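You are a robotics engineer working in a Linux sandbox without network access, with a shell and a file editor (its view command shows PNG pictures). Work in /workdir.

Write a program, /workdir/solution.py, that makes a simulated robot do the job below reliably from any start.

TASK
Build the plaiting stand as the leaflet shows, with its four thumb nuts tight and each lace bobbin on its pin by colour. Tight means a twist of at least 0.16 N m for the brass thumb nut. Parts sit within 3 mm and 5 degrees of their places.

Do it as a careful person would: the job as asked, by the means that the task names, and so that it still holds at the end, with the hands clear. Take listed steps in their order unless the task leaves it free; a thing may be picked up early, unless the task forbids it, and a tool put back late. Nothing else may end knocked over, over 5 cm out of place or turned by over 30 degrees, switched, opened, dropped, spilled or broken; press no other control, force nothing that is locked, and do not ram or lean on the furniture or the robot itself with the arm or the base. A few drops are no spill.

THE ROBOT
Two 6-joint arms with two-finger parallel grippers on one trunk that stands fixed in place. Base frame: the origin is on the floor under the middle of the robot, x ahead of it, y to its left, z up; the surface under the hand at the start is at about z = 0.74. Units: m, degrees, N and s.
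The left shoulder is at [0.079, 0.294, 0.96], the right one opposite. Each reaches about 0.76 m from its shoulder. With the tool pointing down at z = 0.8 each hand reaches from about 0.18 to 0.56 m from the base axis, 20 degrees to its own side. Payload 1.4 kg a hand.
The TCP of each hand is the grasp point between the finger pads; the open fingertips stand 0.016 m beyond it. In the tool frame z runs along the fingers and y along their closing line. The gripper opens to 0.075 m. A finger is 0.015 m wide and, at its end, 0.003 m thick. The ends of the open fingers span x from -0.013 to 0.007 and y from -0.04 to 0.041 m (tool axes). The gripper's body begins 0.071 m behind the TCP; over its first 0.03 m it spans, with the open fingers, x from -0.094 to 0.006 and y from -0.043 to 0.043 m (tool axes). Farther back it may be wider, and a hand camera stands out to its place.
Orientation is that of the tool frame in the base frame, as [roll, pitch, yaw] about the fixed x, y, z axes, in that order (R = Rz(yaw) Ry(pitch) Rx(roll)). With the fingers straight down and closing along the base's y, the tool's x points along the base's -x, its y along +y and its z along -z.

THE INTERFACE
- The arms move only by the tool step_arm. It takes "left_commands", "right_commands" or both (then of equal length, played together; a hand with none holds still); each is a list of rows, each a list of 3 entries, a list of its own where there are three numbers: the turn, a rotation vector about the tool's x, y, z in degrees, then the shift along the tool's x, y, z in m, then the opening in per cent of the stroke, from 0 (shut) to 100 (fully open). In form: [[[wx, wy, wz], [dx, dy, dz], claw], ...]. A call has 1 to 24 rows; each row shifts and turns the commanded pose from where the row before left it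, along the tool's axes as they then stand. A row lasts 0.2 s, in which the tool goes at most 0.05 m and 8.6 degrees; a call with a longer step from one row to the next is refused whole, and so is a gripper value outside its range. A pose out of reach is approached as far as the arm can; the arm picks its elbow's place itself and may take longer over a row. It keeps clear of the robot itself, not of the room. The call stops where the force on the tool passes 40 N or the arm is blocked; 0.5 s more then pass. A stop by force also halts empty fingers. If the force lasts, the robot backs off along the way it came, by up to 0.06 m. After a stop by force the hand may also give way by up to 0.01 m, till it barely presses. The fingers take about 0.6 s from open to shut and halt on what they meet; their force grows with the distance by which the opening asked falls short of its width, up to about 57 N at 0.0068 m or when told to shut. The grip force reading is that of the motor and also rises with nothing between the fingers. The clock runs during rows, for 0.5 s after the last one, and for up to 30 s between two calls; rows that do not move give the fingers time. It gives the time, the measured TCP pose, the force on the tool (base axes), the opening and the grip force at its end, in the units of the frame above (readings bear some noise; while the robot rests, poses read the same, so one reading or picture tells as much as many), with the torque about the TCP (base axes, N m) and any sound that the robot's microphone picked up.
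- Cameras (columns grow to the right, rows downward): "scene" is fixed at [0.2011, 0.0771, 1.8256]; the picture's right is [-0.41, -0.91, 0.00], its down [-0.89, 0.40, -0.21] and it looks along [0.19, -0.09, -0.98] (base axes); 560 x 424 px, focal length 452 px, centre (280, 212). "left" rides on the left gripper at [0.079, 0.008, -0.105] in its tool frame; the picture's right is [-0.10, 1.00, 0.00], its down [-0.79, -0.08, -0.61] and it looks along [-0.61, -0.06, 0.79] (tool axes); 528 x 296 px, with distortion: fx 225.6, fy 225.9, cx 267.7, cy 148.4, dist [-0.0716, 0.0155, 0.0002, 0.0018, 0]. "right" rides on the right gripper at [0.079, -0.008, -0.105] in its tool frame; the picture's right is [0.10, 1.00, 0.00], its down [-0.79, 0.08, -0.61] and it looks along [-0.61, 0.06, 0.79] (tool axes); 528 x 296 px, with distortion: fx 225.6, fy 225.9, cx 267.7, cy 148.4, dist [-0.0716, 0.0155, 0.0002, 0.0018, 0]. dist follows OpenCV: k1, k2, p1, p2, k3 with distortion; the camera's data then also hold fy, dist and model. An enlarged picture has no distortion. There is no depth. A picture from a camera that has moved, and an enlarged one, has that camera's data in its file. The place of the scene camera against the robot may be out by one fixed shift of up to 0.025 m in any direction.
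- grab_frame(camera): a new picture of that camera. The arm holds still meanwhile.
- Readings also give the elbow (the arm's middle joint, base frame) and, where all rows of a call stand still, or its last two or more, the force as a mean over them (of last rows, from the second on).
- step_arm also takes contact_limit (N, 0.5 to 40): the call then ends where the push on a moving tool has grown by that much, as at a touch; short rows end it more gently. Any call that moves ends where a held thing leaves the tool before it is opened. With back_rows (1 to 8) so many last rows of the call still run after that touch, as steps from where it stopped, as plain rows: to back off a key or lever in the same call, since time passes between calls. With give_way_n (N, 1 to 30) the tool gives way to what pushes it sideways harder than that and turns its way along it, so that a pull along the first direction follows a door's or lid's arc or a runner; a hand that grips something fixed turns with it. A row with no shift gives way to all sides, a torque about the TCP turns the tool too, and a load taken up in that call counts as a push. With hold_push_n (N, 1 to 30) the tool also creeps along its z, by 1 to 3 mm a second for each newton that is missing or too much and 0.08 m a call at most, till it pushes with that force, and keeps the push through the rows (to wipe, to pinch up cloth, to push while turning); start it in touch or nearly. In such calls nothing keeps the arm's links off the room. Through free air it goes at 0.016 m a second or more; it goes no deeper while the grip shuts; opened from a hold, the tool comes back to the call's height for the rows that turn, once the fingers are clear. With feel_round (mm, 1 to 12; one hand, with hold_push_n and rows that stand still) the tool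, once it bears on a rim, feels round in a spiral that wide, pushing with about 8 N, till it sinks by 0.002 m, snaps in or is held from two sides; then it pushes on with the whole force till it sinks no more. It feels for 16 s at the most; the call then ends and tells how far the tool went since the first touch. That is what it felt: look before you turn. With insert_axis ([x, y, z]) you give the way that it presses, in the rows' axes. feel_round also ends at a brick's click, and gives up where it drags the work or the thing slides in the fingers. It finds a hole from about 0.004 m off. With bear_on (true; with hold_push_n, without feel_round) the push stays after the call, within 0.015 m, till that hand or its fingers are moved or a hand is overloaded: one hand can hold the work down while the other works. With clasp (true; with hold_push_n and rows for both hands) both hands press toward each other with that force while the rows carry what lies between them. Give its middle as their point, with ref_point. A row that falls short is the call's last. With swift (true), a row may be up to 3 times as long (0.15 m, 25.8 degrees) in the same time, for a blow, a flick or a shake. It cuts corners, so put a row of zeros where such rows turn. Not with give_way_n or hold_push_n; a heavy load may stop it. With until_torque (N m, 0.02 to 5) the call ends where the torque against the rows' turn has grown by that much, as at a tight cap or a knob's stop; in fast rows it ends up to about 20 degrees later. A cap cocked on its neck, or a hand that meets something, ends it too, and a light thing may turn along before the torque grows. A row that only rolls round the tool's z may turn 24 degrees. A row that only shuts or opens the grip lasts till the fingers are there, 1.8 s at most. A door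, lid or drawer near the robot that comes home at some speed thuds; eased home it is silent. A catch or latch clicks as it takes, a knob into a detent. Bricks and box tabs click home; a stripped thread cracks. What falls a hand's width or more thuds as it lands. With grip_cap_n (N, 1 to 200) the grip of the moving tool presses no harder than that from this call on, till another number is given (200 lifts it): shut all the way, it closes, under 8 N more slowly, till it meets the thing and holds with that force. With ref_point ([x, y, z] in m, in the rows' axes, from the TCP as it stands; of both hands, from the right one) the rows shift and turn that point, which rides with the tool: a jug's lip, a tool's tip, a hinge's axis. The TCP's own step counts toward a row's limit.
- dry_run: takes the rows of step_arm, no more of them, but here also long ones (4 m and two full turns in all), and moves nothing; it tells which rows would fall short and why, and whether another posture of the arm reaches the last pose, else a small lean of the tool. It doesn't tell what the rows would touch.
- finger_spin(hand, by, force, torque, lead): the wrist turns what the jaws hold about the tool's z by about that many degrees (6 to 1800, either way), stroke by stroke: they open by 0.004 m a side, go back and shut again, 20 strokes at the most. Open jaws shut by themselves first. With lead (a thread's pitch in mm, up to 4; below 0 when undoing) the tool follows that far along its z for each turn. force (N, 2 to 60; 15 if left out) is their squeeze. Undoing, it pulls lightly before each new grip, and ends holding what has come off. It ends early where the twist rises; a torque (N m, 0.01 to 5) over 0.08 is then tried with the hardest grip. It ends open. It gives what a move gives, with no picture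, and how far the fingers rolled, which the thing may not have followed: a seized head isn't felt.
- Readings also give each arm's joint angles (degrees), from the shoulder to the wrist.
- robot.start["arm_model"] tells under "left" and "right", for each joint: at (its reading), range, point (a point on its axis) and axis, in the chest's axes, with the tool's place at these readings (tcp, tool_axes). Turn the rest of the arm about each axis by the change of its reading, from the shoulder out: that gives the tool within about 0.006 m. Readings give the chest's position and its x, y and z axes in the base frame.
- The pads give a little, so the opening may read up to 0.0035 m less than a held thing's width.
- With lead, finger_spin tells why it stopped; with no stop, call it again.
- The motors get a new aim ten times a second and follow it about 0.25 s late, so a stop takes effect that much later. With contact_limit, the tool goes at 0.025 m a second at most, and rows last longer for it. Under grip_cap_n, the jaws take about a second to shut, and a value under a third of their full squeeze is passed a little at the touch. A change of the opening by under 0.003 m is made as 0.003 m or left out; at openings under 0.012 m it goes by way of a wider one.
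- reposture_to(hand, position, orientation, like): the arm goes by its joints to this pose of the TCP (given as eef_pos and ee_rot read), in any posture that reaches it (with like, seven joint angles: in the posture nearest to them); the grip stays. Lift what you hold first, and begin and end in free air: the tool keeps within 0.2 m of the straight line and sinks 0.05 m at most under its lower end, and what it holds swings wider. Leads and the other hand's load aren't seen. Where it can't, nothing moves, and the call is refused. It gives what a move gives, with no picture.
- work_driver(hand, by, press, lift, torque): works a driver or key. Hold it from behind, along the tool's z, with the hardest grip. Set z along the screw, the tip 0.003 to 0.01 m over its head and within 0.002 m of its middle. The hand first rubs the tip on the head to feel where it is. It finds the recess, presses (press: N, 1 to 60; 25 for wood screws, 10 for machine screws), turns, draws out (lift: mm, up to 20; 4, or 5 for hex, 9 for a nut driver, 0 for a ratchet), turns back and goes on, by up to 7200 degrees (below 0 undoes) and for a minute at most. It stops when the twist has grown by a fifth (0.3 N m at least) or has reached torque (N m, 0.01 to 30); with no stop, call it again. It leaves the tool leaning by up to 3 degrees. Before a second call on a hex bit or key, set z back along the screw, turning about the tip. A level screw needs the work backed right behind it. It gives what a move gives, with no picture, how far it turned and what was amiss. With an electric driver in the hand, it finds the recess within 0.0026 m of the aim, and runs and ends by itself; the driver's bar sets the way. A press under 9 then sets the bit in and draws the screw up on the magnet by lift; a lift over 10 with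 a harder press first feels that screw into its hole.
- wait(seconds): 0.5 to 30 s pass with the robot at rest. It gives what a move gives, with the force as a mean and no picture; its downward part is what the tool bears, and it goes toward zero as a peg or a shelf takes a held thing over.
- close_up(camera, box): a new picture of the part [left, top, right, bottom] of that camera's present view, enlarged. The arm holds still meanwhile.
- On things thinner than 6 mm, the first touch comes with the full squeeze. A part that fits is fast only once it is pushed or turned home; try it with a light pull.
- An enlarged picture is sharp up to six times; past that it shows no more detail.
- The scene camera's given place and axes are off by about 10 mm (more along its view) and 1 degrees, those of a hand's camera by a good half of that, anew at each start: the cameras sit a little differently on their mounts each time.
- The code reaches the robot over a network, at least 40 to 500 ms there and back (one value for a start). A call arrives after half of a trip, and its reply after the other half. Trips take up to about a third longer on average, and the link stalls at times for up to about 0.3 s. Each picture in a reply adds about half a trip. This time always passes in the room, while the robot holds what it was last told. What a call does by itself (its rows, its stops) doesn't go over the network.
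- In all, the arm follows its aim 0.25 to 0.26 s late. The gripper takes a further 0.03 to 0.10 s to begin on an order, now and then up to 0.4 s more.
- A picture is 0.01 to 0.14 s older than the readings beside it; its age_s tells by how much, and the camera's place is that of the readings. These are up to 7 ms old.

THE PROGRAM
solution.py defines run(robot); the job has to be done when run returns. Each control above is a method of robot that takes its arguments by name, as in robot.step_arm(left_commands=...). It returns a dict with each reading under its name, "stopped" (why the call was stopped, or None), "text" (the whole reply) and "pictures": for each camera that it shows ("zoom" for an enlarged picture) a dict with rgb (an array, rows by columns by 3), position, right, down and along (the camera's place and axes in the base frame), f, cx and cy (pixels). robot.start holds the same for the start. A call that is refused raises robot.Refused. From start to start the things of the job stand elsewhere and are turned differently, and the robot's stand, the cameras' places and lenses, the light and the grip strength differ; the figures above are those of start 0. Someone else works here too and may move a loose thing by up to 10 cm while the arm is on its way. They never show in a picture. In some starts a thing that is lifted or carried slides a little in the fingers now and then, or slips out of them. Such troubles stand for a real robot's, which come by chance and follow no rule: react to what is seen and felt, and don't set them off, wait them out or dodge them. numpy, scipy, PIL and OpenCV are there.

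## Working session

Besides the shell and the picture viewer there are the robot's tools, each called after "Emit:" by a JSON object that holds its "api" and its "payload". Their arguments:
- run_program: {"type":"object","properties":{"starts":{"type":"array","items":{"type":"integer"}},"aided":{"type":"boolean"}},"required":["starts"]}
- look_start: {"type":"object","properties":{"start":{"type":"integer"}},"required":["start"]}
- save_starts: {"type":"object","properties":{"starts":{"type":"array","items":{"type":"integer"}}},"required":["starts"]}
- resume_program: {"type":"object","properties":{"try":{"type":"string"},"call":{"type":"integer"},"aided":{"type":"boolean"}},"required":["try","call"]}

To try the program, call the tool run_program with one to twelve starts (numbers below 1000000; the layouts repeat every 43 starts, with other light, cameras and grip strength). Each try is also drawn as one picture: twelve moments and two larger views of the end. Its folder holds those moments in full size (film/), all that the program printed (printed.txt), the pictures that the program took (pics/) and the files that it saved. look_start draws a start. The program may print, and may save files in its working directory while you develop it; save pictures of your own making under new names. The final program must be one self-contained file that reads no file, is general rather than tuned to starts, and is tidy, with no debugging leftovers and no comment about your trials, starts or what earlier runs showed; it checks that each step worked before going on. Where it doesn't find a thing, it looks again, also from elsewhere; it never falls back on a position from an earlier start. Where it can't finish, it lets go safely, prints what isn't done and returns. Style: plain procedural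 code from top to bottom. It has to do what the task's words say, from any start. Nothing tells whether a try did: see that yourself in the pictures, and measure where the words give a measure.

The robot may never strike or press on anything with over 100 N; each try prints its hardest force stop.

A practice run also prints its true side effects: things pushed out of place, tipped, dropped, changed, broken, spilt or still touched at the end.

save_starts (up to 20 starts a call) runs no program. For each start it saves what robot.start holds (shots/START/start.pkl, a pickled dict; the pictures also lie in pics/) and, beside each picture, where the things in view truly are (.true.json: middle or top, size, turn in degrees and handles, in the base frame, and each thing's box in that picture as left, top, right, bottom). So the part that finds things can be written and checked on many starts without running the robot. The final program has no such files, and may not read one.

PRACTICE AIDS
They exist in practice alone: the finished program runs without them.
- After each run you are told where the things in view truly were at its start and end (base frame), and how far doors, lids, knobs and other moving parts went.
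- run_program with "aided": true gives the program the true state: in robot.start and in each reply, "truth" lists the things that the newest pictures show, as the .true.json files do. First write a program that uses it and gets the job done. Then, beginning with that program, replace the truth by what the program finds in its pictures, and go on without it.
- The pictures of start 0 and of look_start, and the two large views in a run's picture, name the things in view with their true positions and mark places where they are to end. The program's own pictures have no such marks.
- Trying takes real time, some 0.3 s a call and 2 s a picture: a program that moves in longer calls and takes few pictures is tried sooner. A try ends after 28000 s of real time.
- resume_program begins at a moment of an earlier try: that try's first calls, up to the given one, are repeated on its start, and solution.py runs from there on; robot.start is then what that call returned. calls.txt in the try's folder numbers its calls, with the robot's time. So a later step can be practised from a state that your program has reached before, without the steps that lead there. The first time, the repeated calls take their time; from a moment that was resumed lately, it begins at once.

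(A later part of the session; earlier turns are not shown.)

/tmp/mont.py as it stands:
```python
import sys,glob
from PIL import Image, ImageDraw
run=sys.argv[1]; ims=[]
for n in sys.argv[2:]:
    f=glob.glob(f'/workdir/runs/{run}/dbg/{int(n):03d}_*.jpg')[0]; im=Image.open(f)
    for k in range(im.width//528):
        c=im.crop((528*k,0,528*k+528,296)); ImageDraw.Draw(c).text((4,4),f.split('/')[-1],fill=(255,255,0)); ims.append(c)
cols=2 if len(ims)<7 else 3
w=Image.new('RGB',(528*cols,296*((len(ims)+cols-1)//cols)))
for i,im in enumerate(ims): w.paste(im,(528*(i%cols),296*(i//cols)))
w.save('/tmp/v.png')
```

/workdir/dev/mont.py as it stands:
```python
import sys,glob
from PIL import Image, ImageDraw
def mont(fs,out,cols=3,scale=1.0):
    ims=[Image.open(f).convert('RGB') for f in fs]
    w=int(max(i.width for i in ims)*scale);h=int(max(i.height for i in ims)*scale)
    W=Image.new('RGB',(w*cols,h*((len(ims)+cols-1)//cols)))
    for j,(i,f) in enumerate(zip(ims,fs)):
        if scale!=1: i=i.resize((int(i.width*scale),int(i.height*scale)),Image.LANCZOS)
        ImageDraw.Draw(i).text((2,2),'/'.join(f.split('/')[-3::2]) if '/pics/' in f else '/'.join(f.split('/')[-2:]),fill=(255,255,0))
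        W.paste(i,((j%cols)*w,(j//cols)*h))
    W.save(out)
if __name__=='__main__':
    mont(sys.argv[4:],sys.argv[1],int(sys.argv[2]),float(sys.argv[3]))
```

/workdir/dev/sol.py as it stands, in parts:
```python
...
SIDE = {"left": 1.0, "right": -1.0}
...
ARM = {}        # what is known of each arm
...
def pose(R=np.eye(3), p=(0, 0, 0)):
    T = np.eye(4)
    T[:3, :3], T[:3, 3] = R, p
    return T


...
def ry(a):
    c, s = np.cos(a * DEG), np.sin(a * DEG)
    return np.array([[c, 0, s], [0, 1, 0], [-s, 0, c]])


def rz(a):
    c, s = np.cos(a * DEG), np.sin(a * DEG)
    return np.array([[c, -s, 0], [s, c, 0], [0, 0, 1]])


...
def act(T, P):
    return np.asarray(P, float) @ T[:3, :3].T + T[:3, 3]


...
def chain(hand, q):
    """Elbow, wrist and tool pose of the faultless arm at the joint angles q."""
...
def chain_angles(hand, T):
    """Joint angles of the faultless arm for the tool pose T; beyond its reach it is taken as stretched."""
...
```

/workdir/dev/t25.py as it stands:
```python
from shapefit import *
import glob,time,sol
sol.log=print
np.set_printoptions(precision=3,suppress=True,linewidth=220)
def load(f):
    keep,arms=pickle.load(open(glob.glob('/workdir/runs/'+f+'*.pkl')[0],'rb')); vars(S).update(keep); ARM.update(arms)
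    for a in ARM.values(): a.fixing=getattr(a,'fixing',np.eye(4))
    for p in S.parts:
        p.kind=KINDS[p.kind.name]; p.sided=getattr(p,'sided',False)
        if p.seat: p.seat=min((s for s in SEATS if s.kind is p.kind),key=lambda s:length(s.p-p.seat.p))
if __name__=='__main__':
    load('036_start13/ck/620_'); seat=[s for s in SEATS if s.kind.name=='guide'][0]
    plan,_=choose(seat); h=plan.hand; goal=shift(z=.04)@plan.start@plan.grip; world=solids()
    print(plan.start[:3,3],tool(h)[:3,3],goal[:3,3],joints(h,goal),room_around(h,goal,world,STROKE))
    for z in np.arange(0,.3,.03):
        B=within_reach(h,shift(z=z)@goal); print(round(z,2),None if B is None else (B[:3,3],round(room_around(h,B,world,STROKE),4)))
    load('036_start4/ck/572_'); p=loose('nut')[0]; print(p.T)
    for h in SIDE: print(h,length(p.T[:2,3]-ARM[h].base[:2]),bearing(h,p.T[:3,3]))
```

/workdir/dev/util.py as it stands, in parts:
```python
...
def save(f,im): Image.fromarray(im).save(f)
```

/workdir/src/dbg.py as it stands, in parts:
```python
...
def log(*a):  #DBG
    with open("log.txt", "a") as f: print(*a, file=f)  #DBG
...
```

```bash
cd /workdir/runs/041_start3; python3 /tmp/mont.py 041_start3 159; python3 - <<'E'
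from PIL import Image
import glob
a=Image.open('/tmp/v.png'); b=Image.open(glob.glob('/workdir/runs/041_start3/film/10_*')[0]); print(b.size)
b=b.resize((b.width*2,b.height*2),Image.LANCZOS)
w=Image.new('RGB',(max(a.width,b.width),a.height+b.height)); w.paste(a,(0,0)); w.paste(b,(0,a.height)); w.save('/tmp/v.png')
E
```

```text
(640, 400)
```

View /tmp/v.png

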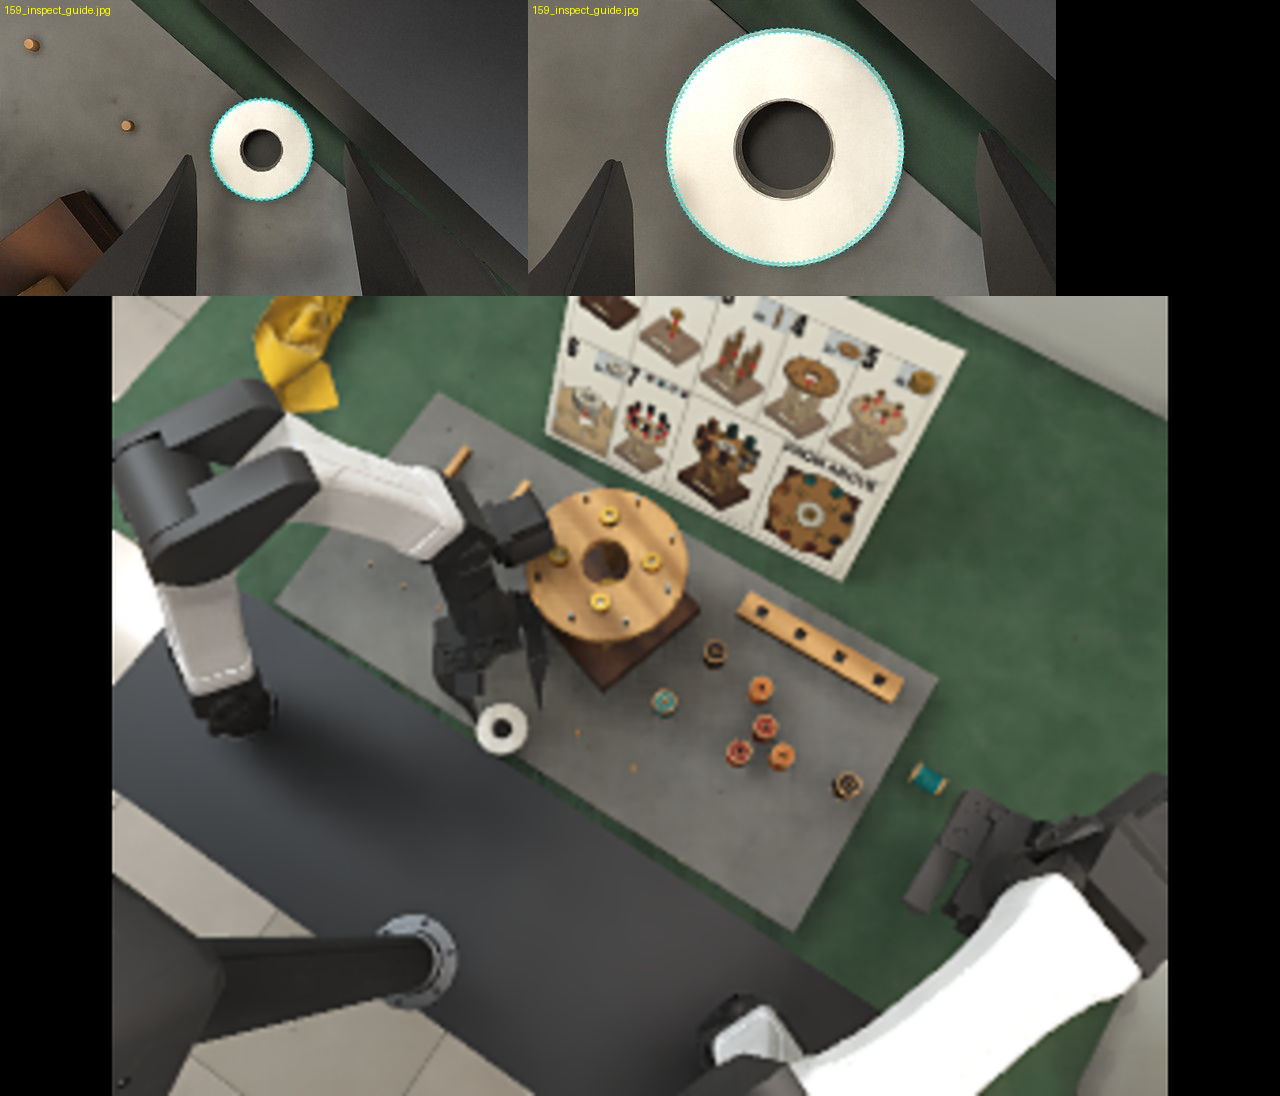

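```bash
cd /workdir/dev; ls /workdir/shots | tr '\n' ' '; cat > t36.py <<'E'
from t25 import *
import cv2
def link4(hand,q):
    s=SIDE[hand]; R=rz(-s*q[0])@ry(q[1]+q[2]+q[3]-180); e,w,T=chain(hand,q); return pose(R,w-sol.WRIST*R[:,2])
ims=[]
for k in sys.argv[1:]:
    st=pickle.load(open(f'/workdir/shots/{k}/start.pkl','rb'))
    load('041_start3/ck/597_')
    P=st['pictures']['scene']; im=cv2.resize(P['rgb'],None,fx=4,fy=4,interpolation=cv2.INTER_CUBIC)
    def px(X):
        d=np.atleast_2d(X)-P['position']; z=d@P['along']; return np.c_[(P['f']*(d@P['right'])/z+P['cx']+.5)*4,(P['f']*(d@P['down'])/z+P['cy']+.5)*4],4*P['f']/z
    for h in ('left','right'):
        ARM[h].base=np.array([.079,.294*SIDE[h],.96]) if 0 else ARM[h].base
        R=Rotation.from_euler('xyz',st[h+'_ee_rot'],degrees=True).as_matrix(); T=pose(R,st[h+'_eef_pos']); q=chain_angles(h,T); e,w,_=chain(h,q); L=link4(h,q)
        c=im.copy()
        for X,r,col in [(x,.045,(255,0,0)) for x in np.linspace(w,e,6)[:2]]+[(act(T,(-.044,0,z)),.034,(0,255,0)) for z in (-.11,-.16)]+[(act(L,(x,0,0)),.002,(255,255,0)) for x in np.arange(-.1,.101,.02)]:
            u,s=px(X); cv2.circle(c,tuple(u[0].astype(int)),max(2,int(r*s[0])),col,1,cv2.LINE_AA)
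        u=px(L[:3,3])[0][0].astype(int); c=cv2.copyMakeBorder(c,300,300,300,300,cv2.BORDER_CONSTANT); u=np.clip(u,0,[2239,1695])
        ims.append((255*(c[u[1]+50:u[1]+550,u[0]+50:u[0]+550]/255)**.55).astype(np.uint8))
cv2.imwrite('/tmp/v.png',np.vstack([np.hstack(ims[i::2]) for i in range(2)])[...,::-1])
E
python3 t36.py 0 1 3
```

```text
0 1 10 11 12 13 14 15 16 17 18 19 2 3 4 5 6 7 8 9 
```

View /tmp/v.png

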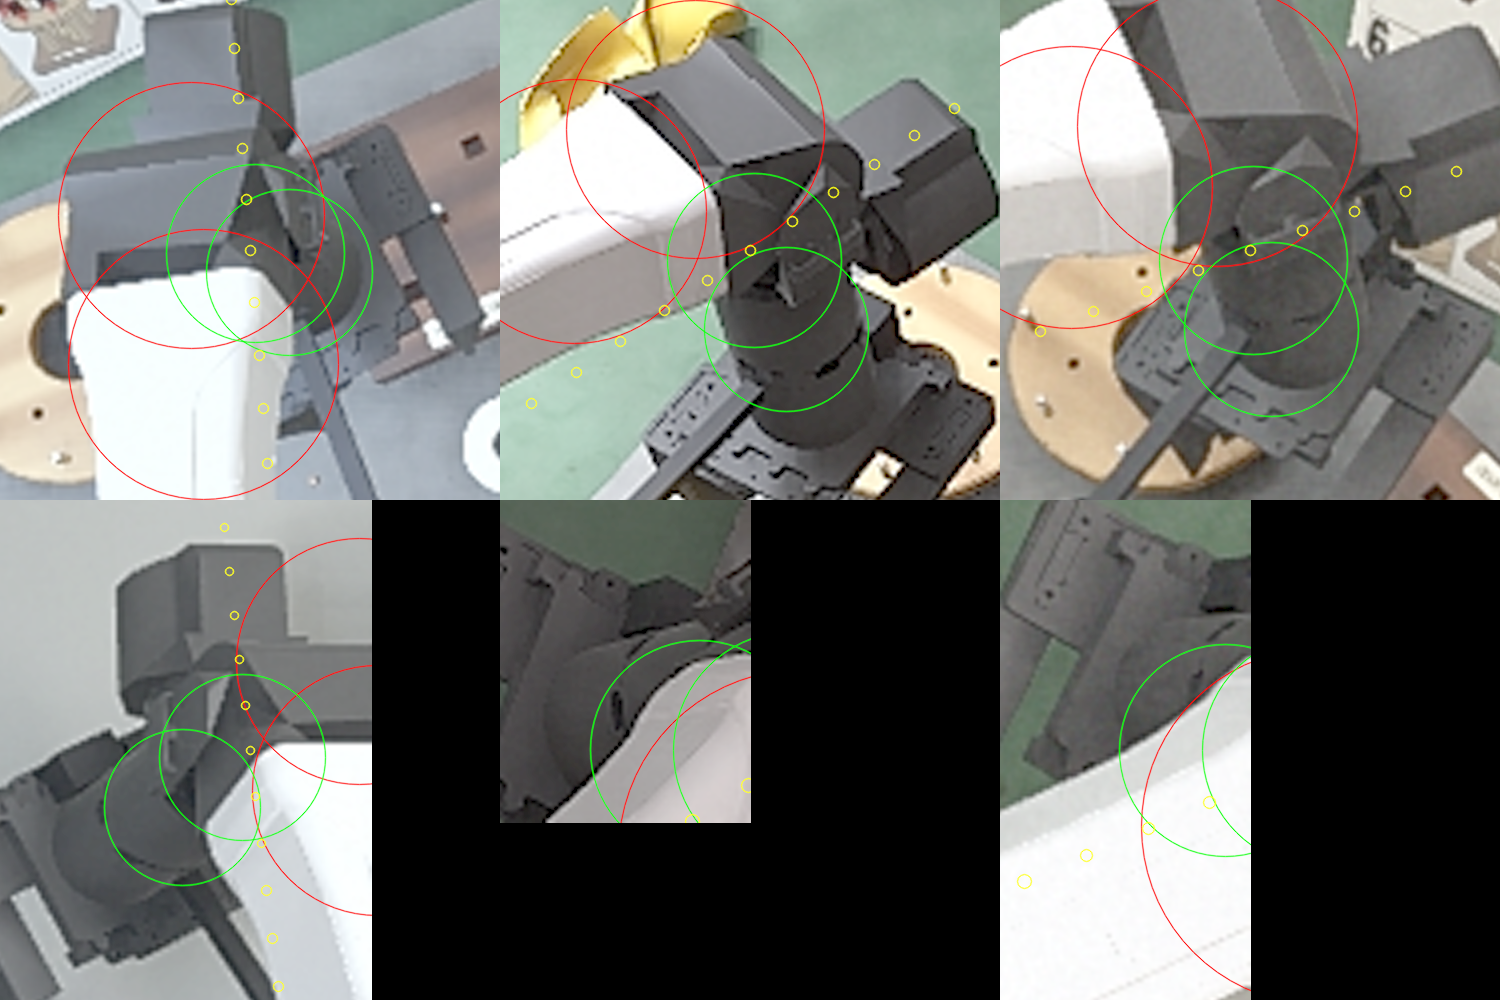

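```bash
cat > /workdir/dev/closestats.py <<'E'
import glob,re,collections,numpy as np
num=lambda s:[float(x) for x in re.findall(r'-?\d+\.?\d*',s)]
D=collections.defaultdict(list); H=collections.defaultdict(list); TH=[]
for f in sorted(glob.glob('/workdir/runs/0[34]*/log.txt')):
    if f.split('/')[3]<'036': continue
    first=False
    for l in open(f):
        t=l.strip()
        if t.startswith('inspect'): kind=t.split()[1]
        if t.startswith('closed'): v=num(t); D[kind].append((np.hypot(v[2],v[3]),v[0]*1000,f.split('/')[3])); first=True
        if t.startswith('hold') and first: v=num(t); H[kind].append((v[0],v[1],v[2],v[4],f.split('/')[3])); first=False
        if t.startswith('thread'): TH.append(num(t))
for k,v in D.items():
    s=sorted(v,reverse=True); print(k,len(v),'median %.1f'%np.median([x[0] for x in v]),[(round(a,1),round(b,1),c) for a,b,c in s[:6]]); print('   gaps',np.percentile([x[1] for x in v],[0,5,50,95,100]).round(1))
for k,v in H.items():
    s=sorted(v); print(k,len(v),'median %.2f'%np.median([x[0] for x in v]),s[:7])
E
python3 /workdir/dev/closestats.py; cd /workdir/src; sed -n 1,271p b_vision.py
```

```text
weight 61 median 0.4 [(np.float64(1.8), 37.0, '041_start15'), (np.float64(1.7), 36.8, '041_start10'), (np.float64(1.5), 37.1, '036_start4'), (np.float64(1.5), 36.8, '037_start57'), (np.float64(1.5), 36.2, '036_start2'), (np.float64(0.9), 36.8, '041_start10')]
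   gaps [36.  36.  36.7 37.1 37.2]
leg 121 median 0.4 [(np.float64(1.7), 16.9, '041_start19'), (np.float64(1.5), 17.3, '037_start3'), (np.float64(1.5), 17.1, '037_start4'), (np.float64(1.4), 17.2, '041_start10'), (np.float64(1.2), 17.2, '037_start13'), (np.float64(1.2), 17.1, '036_start4')]
   gaps [16.8 17.  17.1 17.3 17.3]
top 33 median 0.3 [(np.float64(1.3), 60.0, '036_start13'), (np.float64(1.2), 59.8, '041_start7'), (np.float64(1.1), 59.8, '036_start4'), (np.float64(1.1), 59.9, '036_start2'), (np.float64(1.1), 60.0, '036_start11'), (np.float64(1.1), 60.0, '037_start0')]
   gaps [59.5 59.8 59.9 60.1 60.6]
nut 123 median 0.4 [(np.float64(4.5), 18.4, '041_start44'), (np.float64(2.6), 19.7, '036_start11'), (np.float64(2.1), 19.6, '041_start16'), (np.float64(2.0), 18.2, '037_start6'), (np.float64(1.9), 19.4, '037_start3'), (np.float64(1.7), 19.8, '037_start52')]
   gaps [11.  18.3 19.2 19.8 19.9]
guide 21 median 0.3 [(np.float64(2.0), 55.0, '037_start0'), (np.float64(1.1), 56.7, '041_start12'), (np.float64(1.0), 56.6, '041_start48'), (np.float64(0.7), 55.5, '037_start52'), (np.float64(0.6), 56.6, '041_start17'), (np.float64(0.6), 56.9, '036_start7')]
   gaps [55.  55.  56.5 56.8 56.9]
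bobbin 147 median 0.4 [(np.float64(2.2), 24.8, '041_start10'), (np.float64(1.9), 24.5, '037_start4'), (np.float64(1.8), 24.7, '041_start17'), (np.float64(1.7), 24.4, '041_start19'), (np.float64(1.6), 24.9, '037_start11'), (np.float64(1.5), 24.2, '041_start10')]
   gaps [23.6 23.9 24.5 24.9 25.1]
weight 59 median 0.83 [(0.45, 0.83, -0.18, -0.4, '036_start4'), (0.46, 0.81, -0.06, -0.38, '036_start13'), (0.51, 0.77, -0.02, -0.24, '036_start2'), (0.57, 0.77, -0.58, -0.45, '036_start4'), (0.58, 0.77, 0.12, 0.57, '041_start16'), (0.59, 0.81, 0.06, -0.58, '036_start11'), (0.72, 0.85, -0.22, -0.14, '041_start3')]
leg 121 median 0.65 [(0.32, 0.43, -0.13, -0.04, '036_start4'), (0.34, 0.44, -0.1, -0.01, '036_start19'), (0.35, 0.47, -0.69, -0.15, '036_start4'), (0.37, 0.46, 0.11, 0.03, '041_start19'), (0.43, 0.42, 0.15, -0.09, '037_start6'), (0.45, 0.44, 0.06, -0.04, '036_start6'), (0.47, 0.41, -0.78, -0.1, '036_start2')]
top 32 median 0.78 [(0.2, 0.75, 0.38, 0.21, '036_start11'), (0.59, 0.81, -0.05, -0.72, '041_start44'), (0.66, 0.59, -0.03, 0.09, '036_start2'), (0.66, 0.74, -0.1, 0.36, '037_start0'), (0.68, 0.78, -1.34, 0.07, '041_start17'), (0.68, 0.78, 0.03, 0.44, '041_start7'), (0.7, 0.75, -1.33, -0.01, '037_start4')]
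nut 112 median 0.81 [(0.43, 0.66, -0.46, -0.54, '036_start11'), (0.54, 0.64, 0.41, -0.03, '036_start13'), (0.56, 0.65, 0.22, -0.12, '041_start11'), (0.59, 0.67, -0.91, -0.91, '037_start11'), (0.59, 0.67, 0.48, 1.3, '041_start44'), (0.59, 0.68, -0.09, -0.27, '041_start44'), (0.59, 0.68, 0.32, -0.05, '036_start4')]
guide 18 median 0.82 [(0.6, 0.86, 0.35, -0.9, '041_start10'), (0.65, 0.92, 0.66, 0.92, '041_start16'), (0.71, 0.89, 0.24, 0.34, '041_start19'), (0.76, 0.87, 0.11, -0.81, '037_start0'), (0.77, 0.89, 0.54, 0.36, '041_start17'), (0.77, 0.9, -0.12, 0.1, '036_start7'), (0.81, 0.89, -0.05, 0.26, '037_start13')]
bobbin 119 median 0.75 [(0.35, 0.78, -0.37, -0.17, '037_start52'), (0.37, 0.82, 1.51, 1.34, '041_start17'), (0.44, 0.74, 0.87, 0.51, '041_start16'), (0.45, 0.83, 0.61, 0.49, '037_start4'), (0.47, 0.8, 0.88, 0.52, '041_start17'), (0.48, 0.79, 1.33, 1.27, '041_start16'), (0.49, 0.81, 1.03, 0.97, '041_start16')]


# ---------------------------------------------------------------- shapes
# A shape is a list of pieces (form, weight, numbers). Pieces with a weight are looked for as edges
# in pictures; rods, boxes and hulls are solid, and hide what lies behind them.

def ring(r, z, x=0, y=0, w=1.0):
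    return [("ring", w, x * MM, y * MM, z * MM, r * MM)]


def rod(r, z0, z1, x=0, y=0, w=1.0):
    return [("rod", w, x * MM, y * MM, z0 * MM, z1 * MM, r * MM)]


def edge(a, b, w=1.0):
    return [("edge", w, np.array(a) * MM, np.array(b) * MM)]


def frame(hx, hy, z, x=0, y=0, w=1.0):
    c = [(x + hx, y + hy, z), (x - hx, y + hy, z), (x - hx, y - hy, z), (x + hx, y - hy, z)]
    return sum((edge(c[i], c[i - 1], w) for i in range(4)), [])


def box(hx, hy, z0, z1, x=0, y=0):
    return [("box", 0, x * MM, y * MM, z0 * MM, z1 * MM, hx * MM, hy * MM)]


def hull(points):
    return [("hull", 0, np.unique(ConvexHull(np.array(points) * MM).equations.round(6), axis=0))]


def shifted(shape, p):
    moves = {"edge": (p, p), "ring": (*p, 0), "rod": (*p, p[2], 0), "box": (*p, p[2], 0, 0)}
    return [(form, w, *(v + d for v, d in zip(a, moves[form]))) for form, w, *a in shape]


def outline(shape, eye, step):
    """Points along the shape's edges as seen from eye, with their directions and weights."""
    P, D, W = [], [], []
    for form, w, *a in shape:
        if not w:
            continue
        if form == "ring":
            x, y, z, r = a
            n = max(8, int(2 * np.pi * r / step))
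            t = (np.arange(n) + 0.5) * 2 * np.pi / n
            P.append(np.column_stack([x + r * np.cos(t), y + r * np.sin(t), np.full(n, z)]))
            D.append(np.column_stack([-np.sin(t), np.cos(t), 0 * t]))
        elif form == "edge":
            span = a[1] - a[0]
            n = max(1, int(length(span) / step))
            P.append(a[0] + np.outer(np.arange(1, n + 1) / (n + 1), span))
            D.append(np.tile(span / length(span), (n, 1)))
        else:
            x, y, z0, z1, r = a
            v = eye - [x, y, z0]
            n = max(1, int((z1 - z0) * length(v[:2]) / length(v) / step))
            t = np.arctan2(v[1], v[0]) + np.repeat([-1, 1], n) * np.arccos(r / max(r, length(v[:2])))
            z = np.tile(z0 + (z1 - z0) * np.arange(1, n + 1) / (n + 1), 2)
            P.append(np.column_stack([x + r * np.cos(t), y + r * np.sin(t), z]))
            D.append(np.tile(UP, (2 * n, 1)))
        W.append(np.full(len(P[-1]), w))
    return np.vstack(P), np.vstack(D), np.concatenate(W)


def hidden(shape, eye, P, grow):
    """Which of the points P the shape's solids, grown a little, hide from eye."""
    out = np.zeros(len(P), bool)
    d = eye - P + 1e-9
    for form, _, *a in shape:
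        if form == "hull":
            rate = d @ a[0][:, :3].T
            t = (grow - a[0][:, 3] - P @ a[0][:, :3].T) / rate
            lo, hi = np.where(rate < 0, t, 0).max(1), np.where(rate > 0, t, 1).min(1)
        elif form in ("rod", "box"):
            q = P - [a[0], a[1], 0]
            ends = [((a[2] - grow - q[:, 2]) / d[:, 2], (a[3] + grow - q[:, 2]) / d[:, 2])]
            if form == "box":
                ends += [((-a[4 + k] - grow - q[:, k]) / d[:, k], (a[4 + k] + grow - q[:, k]) / d[:, k]) for k in (0, 1)]
            else:
                flat = (d[:, :2] ** 2).sum(1)
                mid = -(q[:, :2] * d[:, :2]).sum(1) / flat
                half = np.sqrt(np.maximum(mid ** 2 - ((q[:, :2] ** 2).sum(1) - (a[4] + grow) ** 2) / flat, 0))
                ends.append((mid - half, mid + half))
            lo, hi = np.min(ends, 1).max(0), np.max(ends, 1).min(0)
        else:
            continue
        out |= np.minimum(hi, 1) > np.maximum(lo, 0)
    return out


# ---------------------------------------------------------------- pictures and edge fitting

def stated_pose(picture):
    u, _, v = np.linalg.svd(np.column_stack([picture["right"], picture["down"], picture["along"]]))
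    return pose(u @ v, picture["position"])


def snap(hand, target, width):
    """An enlarged picture that shows about width metres round the point target."""
    arm = ARM[hand]
    p = act(inv(camera(hand)), target)
    xy = p[:2] / max(p[2], 0.02)
    lens = arm.lens
    r2 = min(xy @ xy, 2.0)
    middle = xy * (1 + lens["dist"][0] * r2 + lens["dist"][1] * r2 * r2) * lens["f"] + [lens["cx"], lens["cy"]]
    size = np.array(lens["rgb"].shape[1::-1], float)
    half = size / 2 * np.clip(width / max(p[2], 0.02) * lens["f"] / size[0], 1 / 6, 1)
    middle = np.clip(middle, half, size - half)
    corners = np.round(np.r_[middle - half, middle + half]).astype(int).tolist()
    got = S.robot.close_up(camera=hand, box=corners)["pictures"]["zoom"]
    hands = [(gripper(round(ARM[h].gap, 3)), tool(h)) for h in ARM]
    return Record(img=got["rgb"].astype(np.float32), f=got["f"], c=np.array([got["cx"], got["cy"]]) - 0.5,
                  hand=hand, read=arm.read.copy(), eye=camera(hand), hands=hands, fields={})


def pixels(pic, P):
    Q = act(inv(pic.eye), P)
    return Q[..., :2] / np.maximum(Q[..., 2:], 1e-3) * pic.f + pic.c


def inside(pic, uv, rim=3):
    return ((uv > rim) & (uv < np.array(pic.img.shape[1::-1]) - 1 - rim)).all(-1)


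def sample(img, uv):
    flat = np.asarray(uv, np.float32).reshape(-1, 2)
    padded = np.vstack([flat, np.zeros((-len(flat) % 256, 2), np.float32)])
    out = cv2.remap(img, padded.reshape(-1, 256, 2), None, cv2.INTER_LINEAR, borderMode=cv2.BORDER_REPLICATE)
    return out.reshape(len(padded), -1)[:len(flat)].reshape(*uv.shape[:-1], -1)


def unhidden(pic, X, others):
    ok = np.ones(len(X), bool)
    for shape, T in others:
        back = inv(T)
        ok[ok] = ~hidden(shape, act(back, pic.eye[:3, 3]), act(back, X[ok]), 0.7 * MM)
    return ok


def share_shown(shape, T, pic, others):
    """How much of the shape's outline lies in the picture and is not hidden."""
    return len(visible(shape, T, pic, 4, list(others) + pic.hands)[0]) / (len(visible(shape, T, pic, 4, [], -999)[0]) + 1)


def visible(shape, T, pic, spacing, others, rim=3):
    """The shape's edge points that the picture shows: places, pixels, normals and weights."""
    eye = act(inv(T), pic.eye[:3, 3])
    P, D, W = outline(shape, eye, spacing * length(eye) / pic.f)
    X = act(T, P)
    uv = pixels(pic, X)
    ok = inside(pic, uv, rim)
    ok[ok] = ~hidden(shape, eye, P[ok], -0.15 * MM)
    ok[ok] = unhidden(pic, X[ok], others)
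    t = pixels(pic, X[ok] + 1e-4 * D[ok] @ T[:3, :3].T) - uv[ok]
    n = np.column_stack([-t[:, 1], t[:, 0]]) / (np.linalg.norm(t, axis=1)[:, None] + 1e-9)
    return X[ok], uv[ok], n, W[ok]


def edge_field(pic, blur):
    """Local edge direction as a doubled angle, of about unit size on clear edges."""
    if blur not in pic.fields:
        g = cv2.GaussianBlur(pic.img, (0, 0), 0.8)
        gx, gy = cv2.Sobel(g, -1, 1, 0) / 8, cv2.Sobel(g, -1, 0, 1) / 8
        xx, yy, xy = (gx * gx).sum(2), (gy * gy).sum(2), (gx * gy).sum(2)
        F = np.dstack([xx - yy, 2 * xy]) / (xx + yy + (1.5 + 0.03 * g.mean(2)) ** 2)[..., None]
        F = cv2.GaussianBlur(F, (0, 0), blur) * np.sqrt(1 + 0.4 * blur ** 2)
        F /= np.maximum(1, np.linalg.norm(F, axis=2))[..., None]
        F[[0, -1]] = F[:, [0, -1]] = 0
        pic.fields[blur] = F.astype(np.float32)
    return pic.fields[blur]


def grid(half, step, a=(1, 0, 0), b=(0, 1, 0)):
    k = np.arange(-int(half / step), int(half / step) + 1) * step
    return (k[:, None, None] * np.array(a, float) + k[None, :, None] * np.array(b, float)).reshape(-1, 3)


def scan(shape, T, pic, shifts, blur, others=(), spacing=6):
    """How well the outline lies on the picture's edges, for each shift of the pose T."""
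    X, _, n, W = visible(shape, T, pic, spacing, others, -20)
    if len(X) < 8:
        return np.zeros(len(shifts))
    want = np.column_stack([n[:, 0] ** 2 - n[:, 1] ** 2, 2 * n[:, 0] * n[:, 1]]) * (W / W.sum())[:, None]
    Q = act(inv(pic.eye), X).astype(np.float32)[None] + (shifts @ pic.eye[:3, :3]).astype(np.float32)[:, None]
    got = sample(edge_field(pic, blur), Q[..., :2] / Q[..., 2:] * np.float32(pic.f) + pic.c.astype(np.float32))
    return got.reshape(len(shifts), -1) @ want.ravel().astype(np.float32)


def find_edges(pic, uv, n, reach):
    """For each point: how far along its normal the best edge lies, and how clear that is."""
    k = np.arange(-int(reach) - 3, int(reach) + 4)
    along = np.array([-1.5, 0, 1.5])[:, None] * np.column_stack([n[:, 1], -n[:, 0]])[:, None, None]
    P = sample(pic.img, uv[:, None, None] + k[:, None, None] * n[:, None, None] + along).mean(2)
    level = P.mean((1, 2), keepdims=True) + 1
    P = level / 1.6 * (P / level) ** 1.6    # nearer to linear light, in which blur does not shift an edge
    g = np.linalg.norm(2 * (P[:, 3:-1] - P[:, 1:-3]) + P[:, 4:] - P[:, :-4], axis=2) / 8
    k, a, b, c = k[3:-3], g[:, :-2], g[:, 1:-1], g[:, 2:]
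    score = np.where((b >= a) & (b > c), np.sqrt(b) * np.exp(-(k / reach) ** 2), 0)
    i, j = np.arange(len(uv)), score.argmax(1)
    a, b, c = a[i, j], b[i, j], c[i, j]
    clear = b * b / (b * b + (1.5 + 0.02 * level.ravel()) ** 2)
    return k[j] + np.clip(0.5 * (a - c) / np.minimum(a - 2 * b + c, -1e-6), -0.5, 0.5), clear * (score[i, j] > 0)


def fit(shape, T, pics, doubt, reaches=(6, 4, 3, 2), others=(), axes=np.eye(3), start=np.zeros(3)):
    """Moves the pose T, at first by start, till the outline lies on the pictures' edges.

    doubt is how far the pose may be off, in mm and degrees along and about the axes.
    Returns the pose and the share of the outline that was found."""
    prior, T, both = T, shift(*start) @ T, np.kron(np.eye(2), axes)
    trust = both @ np.diag((np.asarray(doubt) * np.repeat([MM, DEG], 3)) ** -2.0) @ both.T
    for reach in reaches:
        J, miss, weight, total = [], [], [], 0.0
        for pic in pics:
            X, uv, n, W = visible(shape, T, pic, 4, list(others) + pic.hands)
            if len(X):
                off, clear = find_edges(pic, uv, n, reach)
                Q = act(inv(pic.eye), X)
                g = np.column_stack([n, -(n * Q[:, :2]).sum(1) / Q[:, 2]]) * (pic.f / Q[:, 2:]) @ pic.eye[:3, :3].T
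                J.append(np.hstack([g, np.cross(X - T[:3, 3], g)]))
                miss.append(off)
                weight.append(W * clear)
                total += W.sum()
        if total < 8:
            return T, 0.0
        J, miss, weight, d = np.vstack(J), np.concatenate(miss), np.concatenate(weight), np.zeros(6)
        pull = trust @ gap(prior, T)
        shared = max(0.3, 0.1 * MM * np.median(np.linalg.norm(J[:, :3], axis=1)))   # pixels of error common to all points
        for scale in np.maximum(reach / np.array([1, 1.5, 2, 3, 3]), 1.0):
            w = weight / (1 + ((miss - J @ d) / scale) ** 2) ** 2 / ((1.5 * scale) ** 2 + shared ** 2 * weight.sum())
            d = np.linalg.solve(J.T @ (J * w[:, None]) + trust, J.T @ (w * miss) + pull)
        T = nudge(T, d)
    return T, float(weight @ np.exp(-0.5 * (miss - J @ d) ** 2) / total)


def peaks(scores, shifts, count, apart):
    """The best shifts that lie at least apart from each other."""
    scores, out = scores.copy(), []
    for _ in range(count):
        i = scores.argmax()
        if scores[i] <= 0:
            break
        out.append((float(scores[i]), shifts[i]))
        scores[np.linalg.norm(shifts - shifts[i], axis=1) < apart] = 0
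    return out


def locate(shape, T, pics, doubt, reach, others=(), axes=np.eye(3)):
    """Searches reach metres round the pose T across the first picture, then fits in all."""
    pic = pics[0]
    ray = T[:3, 3] - pic.eye[:3, 3]
    pixel = length(ray) / pic.f
    a = np.cross(ray, pic.eye[:3, 1])
    a /= length(a)
    blur = 2.0 if reach < 50 * pixel else 3.0
    shifts = grid(reach, max(blur * pixel, reach / 30), a, np.cross(ray, a) / length(ray))
    scores = scan(shape, T, pic, shifts, blur, list(others) + pic.hands)
    best = fit(shape, T, pics, doubt, (5, 4, 3, 2, 2), others, axes)
    for score, d in peaks(scores, shifts, 3, 6 * pixel):
        if score > 0.7 * scores.max():
            got = fit(shape, T, pics, doubt, (10, 7, 5, 3, 2, 2), others, axes, d)
            best = max(best, got, key=lambda g: g[1])
    return best


def colour(pic, X, others=()):
    """The median colour at those of the points X that the picture shows."""
    uv = pixels(pic, X)
    ok = inside(pic, uv) & unhidden(pic, X, list(others) + pic.hands)
    return np.median(sample(pic.img, uv[ok]), axis=0) + 1 if ok.sum() > 2 else None
```

```bash
cd /workdir/runs; grep -rhi "short\|out of reach\|commanded pose" */printed.txt */log.txt 2>/dev/null | sed 's/[-0-9.]\+/N/g' | cut -c1-260 | sort | uniq -c | sort -rn | head -20; python3 - <<'E'
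import glob,re,numpy as np
num=lambda s:[float(x) for x in re.findall(r'-?\d+\.?\d*',s)]
v=[(round(float(np.linalg.norm(num(l)[:3])),1),f.split('/')[3]) for f in glob.glob('/workdir/runs/041*/log.txt') for l in open(f) if l.strip().startswith('settle')]
print(len(v),sorted(v,reverse=True)[:25])
E
cd /workdir/dev; for s in 7 12 19; do python3 brief.py 041_start$s | grep TROUBLE | cut -c1-900; done
```

```text
     86    stop: left stopped in row N (left hand): the torque grew by the amount asked; the commanded pose is now the measured one
     14    stop: right stopped in row N (right hand): the torque grew by the amount asked; the commanded pose is now the measured one
     14    stop: left stopped in row N (left hand): the held thing left the tool; the commanded pose is now the measured one
      5 right hand would fall short: row N (row N: the arm would meet the robot's body; short by N m and N degrees; no clear posture reaches the last pose from here; it does with the tool turned by [N, N, N] degrees about the base axes) ['stopped', 'text', 'every row 
      2 N turned t N miss(tool xy) [ N  N N N N N] F [N, N, N] M [N, N, N] gap N N stopped in row N (left hand): the held thing left the tool; the commanded pose is now the measured one
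      2    stop: right stopped in row N (right hand): the held thing left the tool; the commanded pose is now the measured one
      2    stop: right stopped in row N (right hand): the arm was blocked (forearm on something outside); the commanded pose is now the measured one
      1 {'stopped': None, 'text': 'left hand would fall short: row N (row N: joint N at its end (N is at the shoulder); short by N m and N degrees; no clear posture reaches the last pose from here; it does with the tool turned by [N, N, N] degrees about the base axes)
      1 ['left hand out of reach, approached as far as the arm can: row N (row N: the arm is stretched; short by N m and N degrees)', "left joints allow a turn about the tool's z of: [N, N]"] None [N, N, N] [N, N, N, N, N, N, N]
      1 N turned t N miss(tool xy) [N N  N N  N N] F [N, N, N] M [N, N, N] gap N N stopped in row N (left hand): the torque grew by the amount asked; the commanded pose is now the measured one ["left joints allow a turn about the tool's z of: [N, N]", 'stopped in row 
      1 N turned t N miss(tool xy) [N N  N N  N  N] F [N, N, N] M [N, N, N] gap N N stopped in row N (left hand): the held thing left the tool; the commanded pose is now the measured one
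      1 N turned t N miss(tool xy) [ N  N N N  N N] F [N, N, N] M [N, N, N] gap N N stopped in row N (left hand): the held thing left the tool; the commanded pose is now the measured one
      1 N turned t N miss(tool xy) [ N  N  N N N N] F [N, N, N] M [N, N, N] gap N N stopped in row N (left hand): the held thing left the tool; the commanded pose is now the measured one
      1 N turned t N miss(tool xy) [ N   N   N  N N N ] F [N, N, N] M [N, N, N] gap N N stopped in row N (left hand): the held thing left the tool; the commanded pose is now the measured one
623 [(27.8, '041_start3'), (23.4, '041_start3'), (23.0, '041_start3'), (22.3, '041_start3'), (22.3, '041_start3'), (9.9, '041_start15'), (9.9, '041_start12'), (8.5, '041_start8'), (8.4, '041_start16'), (8.1, '041_start7'), (7.7, '041_start7'), (7.6, '041_start12'), (7.5, '041_start7'), (7.3, '041_start3'), (7.3, '041_start16'), (7.0, '041_start48'), (7.0, '041_start16'), (6.8, '041_start7'), (6.7, '041_start7'), (6.7, '041_start48'), (6.5, '041_start7'), (6.4, '041_start10'), (6.3, '041_start44'), (6.2, '041_start16'), (6.2, '041_start15')]
 top[left 30] i0.82(-1.5,1.2,-0.3) g0.4 c59.8 |H282 a(3.8,-2.1,0.6) a(1.4,-0.3,1.3) a(0.1,-0.4,1.2) a(-1.7,0.6,1.6) a(0.3,0.3,1.5) a(-2.5,1.4,1.4) a(0.8,0.3,1.6) a(-1.9,0.5,1.5) a(-2.1,0.6,1.5) a(-0.1,1.1,1.6) |H307 a(7.0,-2.9,0.5) a(2.7,-0.6,1.6) a(2.5,0.3,1.6) a(1.0,-0.6,1.7) a(0.3,-0.3,1.7) a(-0.6,-0.4,1.7) a(-0.4,-0.8,2.1) a(0.3,0.5,2.3) a(0.3,-0.1,2.1) a(-0.5,0.0,1.7) TROUBLE THE TOP DOES NOT GO ONTO ITS SEAT =trouble@329/572s
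 TROUBLE THE LEFT HAND DID NOT GET THROUGH =trouble@336/594s
 top[left 20] i0.82(-0.8,2.2,0.4) g-0.4 c59.8 |H248 a(1.4,-0.8,-0.6) a(2.1,-0.1,0.6) a(0.2,0.7,0.7) a(-0.4,0.2,0.5) a(-0.3,1.8,0.8) a(-0.3,0.8,0.8) a(-2.1,1.6,0.2) a(-0.7,0.4,0.5) a(0.8,-1.9,0.6) a(-0.4,0.2,0.7) |H273 a(3.8,-2.9,-0.2) a(6.1,-0.2,-1.3) s22.1 a(1.5,0.2,0.6) a(0.6,-0.3,0.6) a(1.4,0.3,0.7) a(-0.9,1.2,0.6) a(0.9,0.1,0.8) a(-0.7,0.5,0.9) a(-0.2,2.8,1.0) a(-1.8,2.2,0.5) TROUBLE THE TOP DOES NOT GO ONTO ITS SEAT =trouble@296/538s
 leg[right 15] i0.79(11,5.2,0.0) g-0.4 c16.9 HOLD0.37(0.1,-0.1,0.0,0.3,0.0,0.1) |H182 a(0.1,-0.3,-1.5) s12.0 HOLD0.45(0.0,0.1,0.0,0.1,-0.0,0.1) a(0.8,0.8,-1.0) HOLD0.45(0.1,0.0,0.0,0.1,0.0,0.0) a(-0.6,0.4,-1.5) HOLD0.46(0.0,0.0,0.0,0.0,0.0,0.0) a(0.1,1.1,-1.4) HOLD0.45(0.0,-0.0,0.0,-0.0,0.0,0.0) a(-0.2,-1.2,-1.2) HOLD0.46(0.0,-0.0,0.0,-0.0,0.0,0.0) a(-0.4,0.9,-1.4) HOLD0.45(-0.0,-0.0,-0.0,-0.0,-0.0,0.0) a(-0.5,1.5,-1.1) HOLD0.46(-0.1,0.0,-0.0,-0.0,-0.0,0.0) a(0.0,-0.8,-1.1) HOLD0.46(-0.0,0.0,-0.0,-0.0,-0.0,0.0) a(-1.1,-0.1,-1.2) HOLD0.46(-0.0,-0.0,0.0,0.0,-0.0,-0.0) a(0.8,1.7,-1.2) HOLD0.46(0.0,-0.0,0.0,-0.0,0.0,-0.0) HOLD0.41(0.1,0.0,0.0,0.0,0.0,0.0) |H220 a(0.7,0.1,-1.0) s12.5 HOLD0.46(-0.0,-0.0,-0.0,0.0,-0.0,0.0) a(0.7,0.5,-0.9) HOLD0.46(0.0,-0.0,0.0,0.0,0.0,0.0) a(-0.3,0.4,-1.1) HOLD0.47(0.0,-0.0,0.0,0.0,0.0,0.0) a(-0.4,0.1,-1.0) HOLD0.46(0.0,-0.0,0.0,0.0,0.0,0.0) a(0.7,-0.8,-1.0) HO
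```

```bash
cd /workdir/runs; for s in 7 12; do echo "=== $s"; awk '/set_leg/{n++} n>=4' 041_start$s/log.txt | awk '/set_top/{exit} {print}' | grep -v "^ *\[.*hold" | grep -v "settle" | cut -c1-150 | awk 'NR<22 || /check|stand|inspect|plan|TROUBLE|closed/ {print; next} /attempt 0/{c=3} c>0{print; c--}' ; done
```

```text
=== 7
== checkpoint set_leg: call 260 t=442.2 wall=12:40:23 cpu=81
plan top left tilt 30 cost 11.7 yaws 0 0 lean 0 0 width 0.059500000000000004
   stand 3.0 0.77 0.65 [ 0.13  1.18 -0.52  0.05 -0.07  0.08]
   [111_stand t=456.4]
inspect top 0.82 [-1.5  1.2 -0.3  0.2  0.  -0.4]
   [112_inspect_top t=460.1]
   at grip [ 0.9 -1.5  0.4 -0.1  0.1 -0.4]
   closed 0.0598 57.7 [ 0.2  1.2 -0.2  0.2 -0.1  0.1]
   hold 0.73 0.88 [-0.21  0.02  0.47 -0.14 -0.12 -0.1 ]
== checkpoint hover_top: call 282 t=484.3 wall=12:41:34 cpu=83
   attempt 0 [ 3.8 -2.1  0.6] offset [0. 0. 0.] drift [-1.7  2.6 -6.5  0.9  1.2 -0.3] [2.3, -1.3, 2.0] 487.6
   hold 0.76 0.88 [-0.11 -0.01  0.16 -0.17 -0.09 -0.11]
      seen [ 4.  -2.1  0.5]
   attempt 1 [ 1.4 -0.3  1.3] offset [-0.6  0.3  0. ] drift [-0.3  1.9 -6.5  0.9  1.2 -0.3] [2.6, -1.3, 2.7] 491.4
   hold 0.79 0.88 [-0.03 -0.    0.02 -0.15 -0.08 -0.11]
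      seen [ 1.5 -0.3  1.3]
   attempt 2 [ 0.1 -0.4  1.2] offset [-0.9  0.3  0. ] drift [ 0.2  1.8 -6.5  0.9  1.2 -0.3] [2.6, -0.9, 0.4] 495.3
   hold 0.8 0.88 [-0.02  0.02  0.02 -0.08 -0.04 -0.07]
      seen [ 0.1 -0.3  1.2]
   attempt 3 [-1.7  0.6  1.6] offset [-1.2  0.6  0. ] drift [ 0.4  1.7 -6.5  0.9  1.2 -0.3] [3.2, -2.5, 2.7] 499.1
   hold 0.81 0.88 [-0.01  0.03  0.04 -0.05 -0.09 -0.04]
== checkpoint hover_top: call 307 t=531.3 wall=12:44:38 cpu=87
   attempt 0 [ 7.  -2.9  0.5] offset [0. 0. 0.] drift [ 0.1  1.7  2.   0.5  0.  -0.3] [3.1, -1.4, 1.0] 534.7
   hold 0.8 0.88 [-0.01  0.01  0.01 -0.02 -0.02 -0.02]
      seen [ 7.  -2.9  0.5]
TROUBLE the top does not go onto its seat
== checkpoint trouble: call 329 t=572.9 wall=12:47:31 cpu=89
plan top left tilt 30 cost 18.3 yaws 0 -90 lean 1 0 width 0.059500000000000004
TROUBLE the left hand did not get through
== checkpoint trouble: call 336 t=594.8 wall=12:48:03 cpu=92
plan top left tilt 30 cost 18.3 yaws 0 -90 lean 1 0 width 0.059500000000000004
   stand 3.0 0.74 0.58 [ 0.86 -0.76  0.42 -0.11  0.13 -0.11]
   [135_stand t=599.6]
inspect top 0.83 [ 1.6  0.3 -0.5  0.7  0.1  0.4]
   [136_inspect_top t=605.9]
   closed 0.0598 58.2 [-0.2  0.   0.   0.1  0.1  0.1]
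== checkpoint hover_top: call 356 t=632.9 wall=12:49:11 cpu=96
   attempt 0 [ -2.2   0.6 -10.6] offset [0. 0. 0.] drift [-1.7  1.3 -6.3  0.8  1.3  0.2] [2.2, -1.7, -1.0] 636.2
   sink [-2.6  1.2  2.2] [3.0, -2.2, -1.6]
   sink [-2.1  0.5  1.9] [0.7, -1.2, -1.7]
   stand 2.0 0.65 0.75 [-1.6  -0.4  -0.12  0.07 -0.08 -0.13]
   [138_stand t=643.7]
=== 12
== checkpoint set_leg: call 229 t=407.4 wall=12:36:32 cpu=78
plan top left tilt 20 cost 6.5 yaws 0 -7 lean 0 0 width 0.059500000000000004
   stand 3.0 0.74 0.87 [-1.15  0.1  -0.19 -0.   -0.1  -0.11]
   [094_stand t=421.3]
inspect top 0.82 [-0.8  2.2  0.4  0.   0.  -0.4]
   [095_inspect_top t=424.6]
   at grip [-0.6 -0.1 -0.4 -0.   0.2 -0. ]
   closed 0.0598 58.5 [ 0.6  0.5 -0.1 -0.  -0.2 -0. ]
   hold 0.8 0.86 [-0.06  0.01 -0.05 -0.04 -0.08 -0.14]
== checkpoint hover_top: call 248 t=445.9 wall=12:37:29 cpu=81
   attempt 0 [ 1.4 -0.8 -0.6] offset [0. 0. 0.] drift [-2.4  3.3 -6.4  1.2  1.  -0.2] [1.3, -0.3, -0.1] 449.2
   hold 0.8 0.86 [-0.05  0.01 -0.02 -0.05 -0.05 -0.09]
      seen [ 1.4 -0.8 -0.6]
   attempt 1 [ 2.1 -0.1  0.6] offset [0. 0. 0.] drift [-2.   3.1 -6.4  1.2  1.  -0.2] [3.9, -0.4, 1.8] 453.2
   hold 0.82 0.86 [-0.02  0.01 -0.02 -0.04 -0.   -0.05]
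      seen [ 2.1 -0.   0.6]
   attempt 2 [0.2 0.7 0.7] offset [-0.3  0.3  0. ] drift [-1.2  3.2 -6.4  1.2  1.  -0.2] [3.4, -1.5, 2.3] 457.1
   hold 0.81 0.86 [-0.02  0.01 -0.   -0.02  0.01 -0.03]
      seen [0.2 0.7 0.7]
   attempt 3 [-0.4  0.2  0.5] offset [-0.9  0.3  0. ] drift [-1.2  3.5 -6.4  1.2  1.  -0.2] [2.7, -1.3, 2.8] 461.0
   hold 0.81 0.86 [-0.01  0.02 -0.   -0.01  0.02 -0.02]
== checkpoint hover_top: call 273 t=494.7 wall=12:40:25 cpu=84
   attempt 0 [ 3.8 -2.9 -0.2] offset [0. 0. 0.] drift [-0.5  3.   0.6  0.5 -0.1 -0.3] [4.0, -1.8, 1.9] 498.1
   hold 0.8 0.86 [-0.02 -0.01 -0.01 -0.   -0.01 -0.01]
      seen [ 3.8 -2.9 -0.2]
TROUBLE the top does not go onto its seat
== checkpoint trouble: call 296 t=538.5 wall=12:43:23 cpu=87
plan top left tilt 20 cost 12.9 yaws 0 -97 lean 1 0 width 0.059500000000000004
   stand 3.0 0.71 0.81 [ 0.81 -1.63 -0.11 -0.02  0.09 -0.08]
   [118_stand t=561.0]
inspect top 0.84 [ 5.6  2.6 -5.6  0.2  1.4  0.2]
   [119_inspect_top t=567.6]
   closed 0.0595 59.6 [-0.2  0.2 -0.1  0.   0.1  0.1]
== checkpoint hover_top: call 322 t=595.9 wall=12:44:43 cpu=91
   attempt 0 [ -1.1   0.5 -10.5] offset [0. 0. 0.] drift [-1.5  2.6 -5.6  0.7  1.4  0.2] [2.7, -1.2, -2.1] 599.2
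   sink [-2.6  1.2  4.2] [4.7, -1.3, -2.6]
   sink [-1.7  0.6  1.2] [2.7, -0.3, -0.3]
   stand 2.0 0.66 0.84 [-0.41  1.29 -0.02  0.02 -0.02 -0.04]
   [121_stand t=606.4]
```

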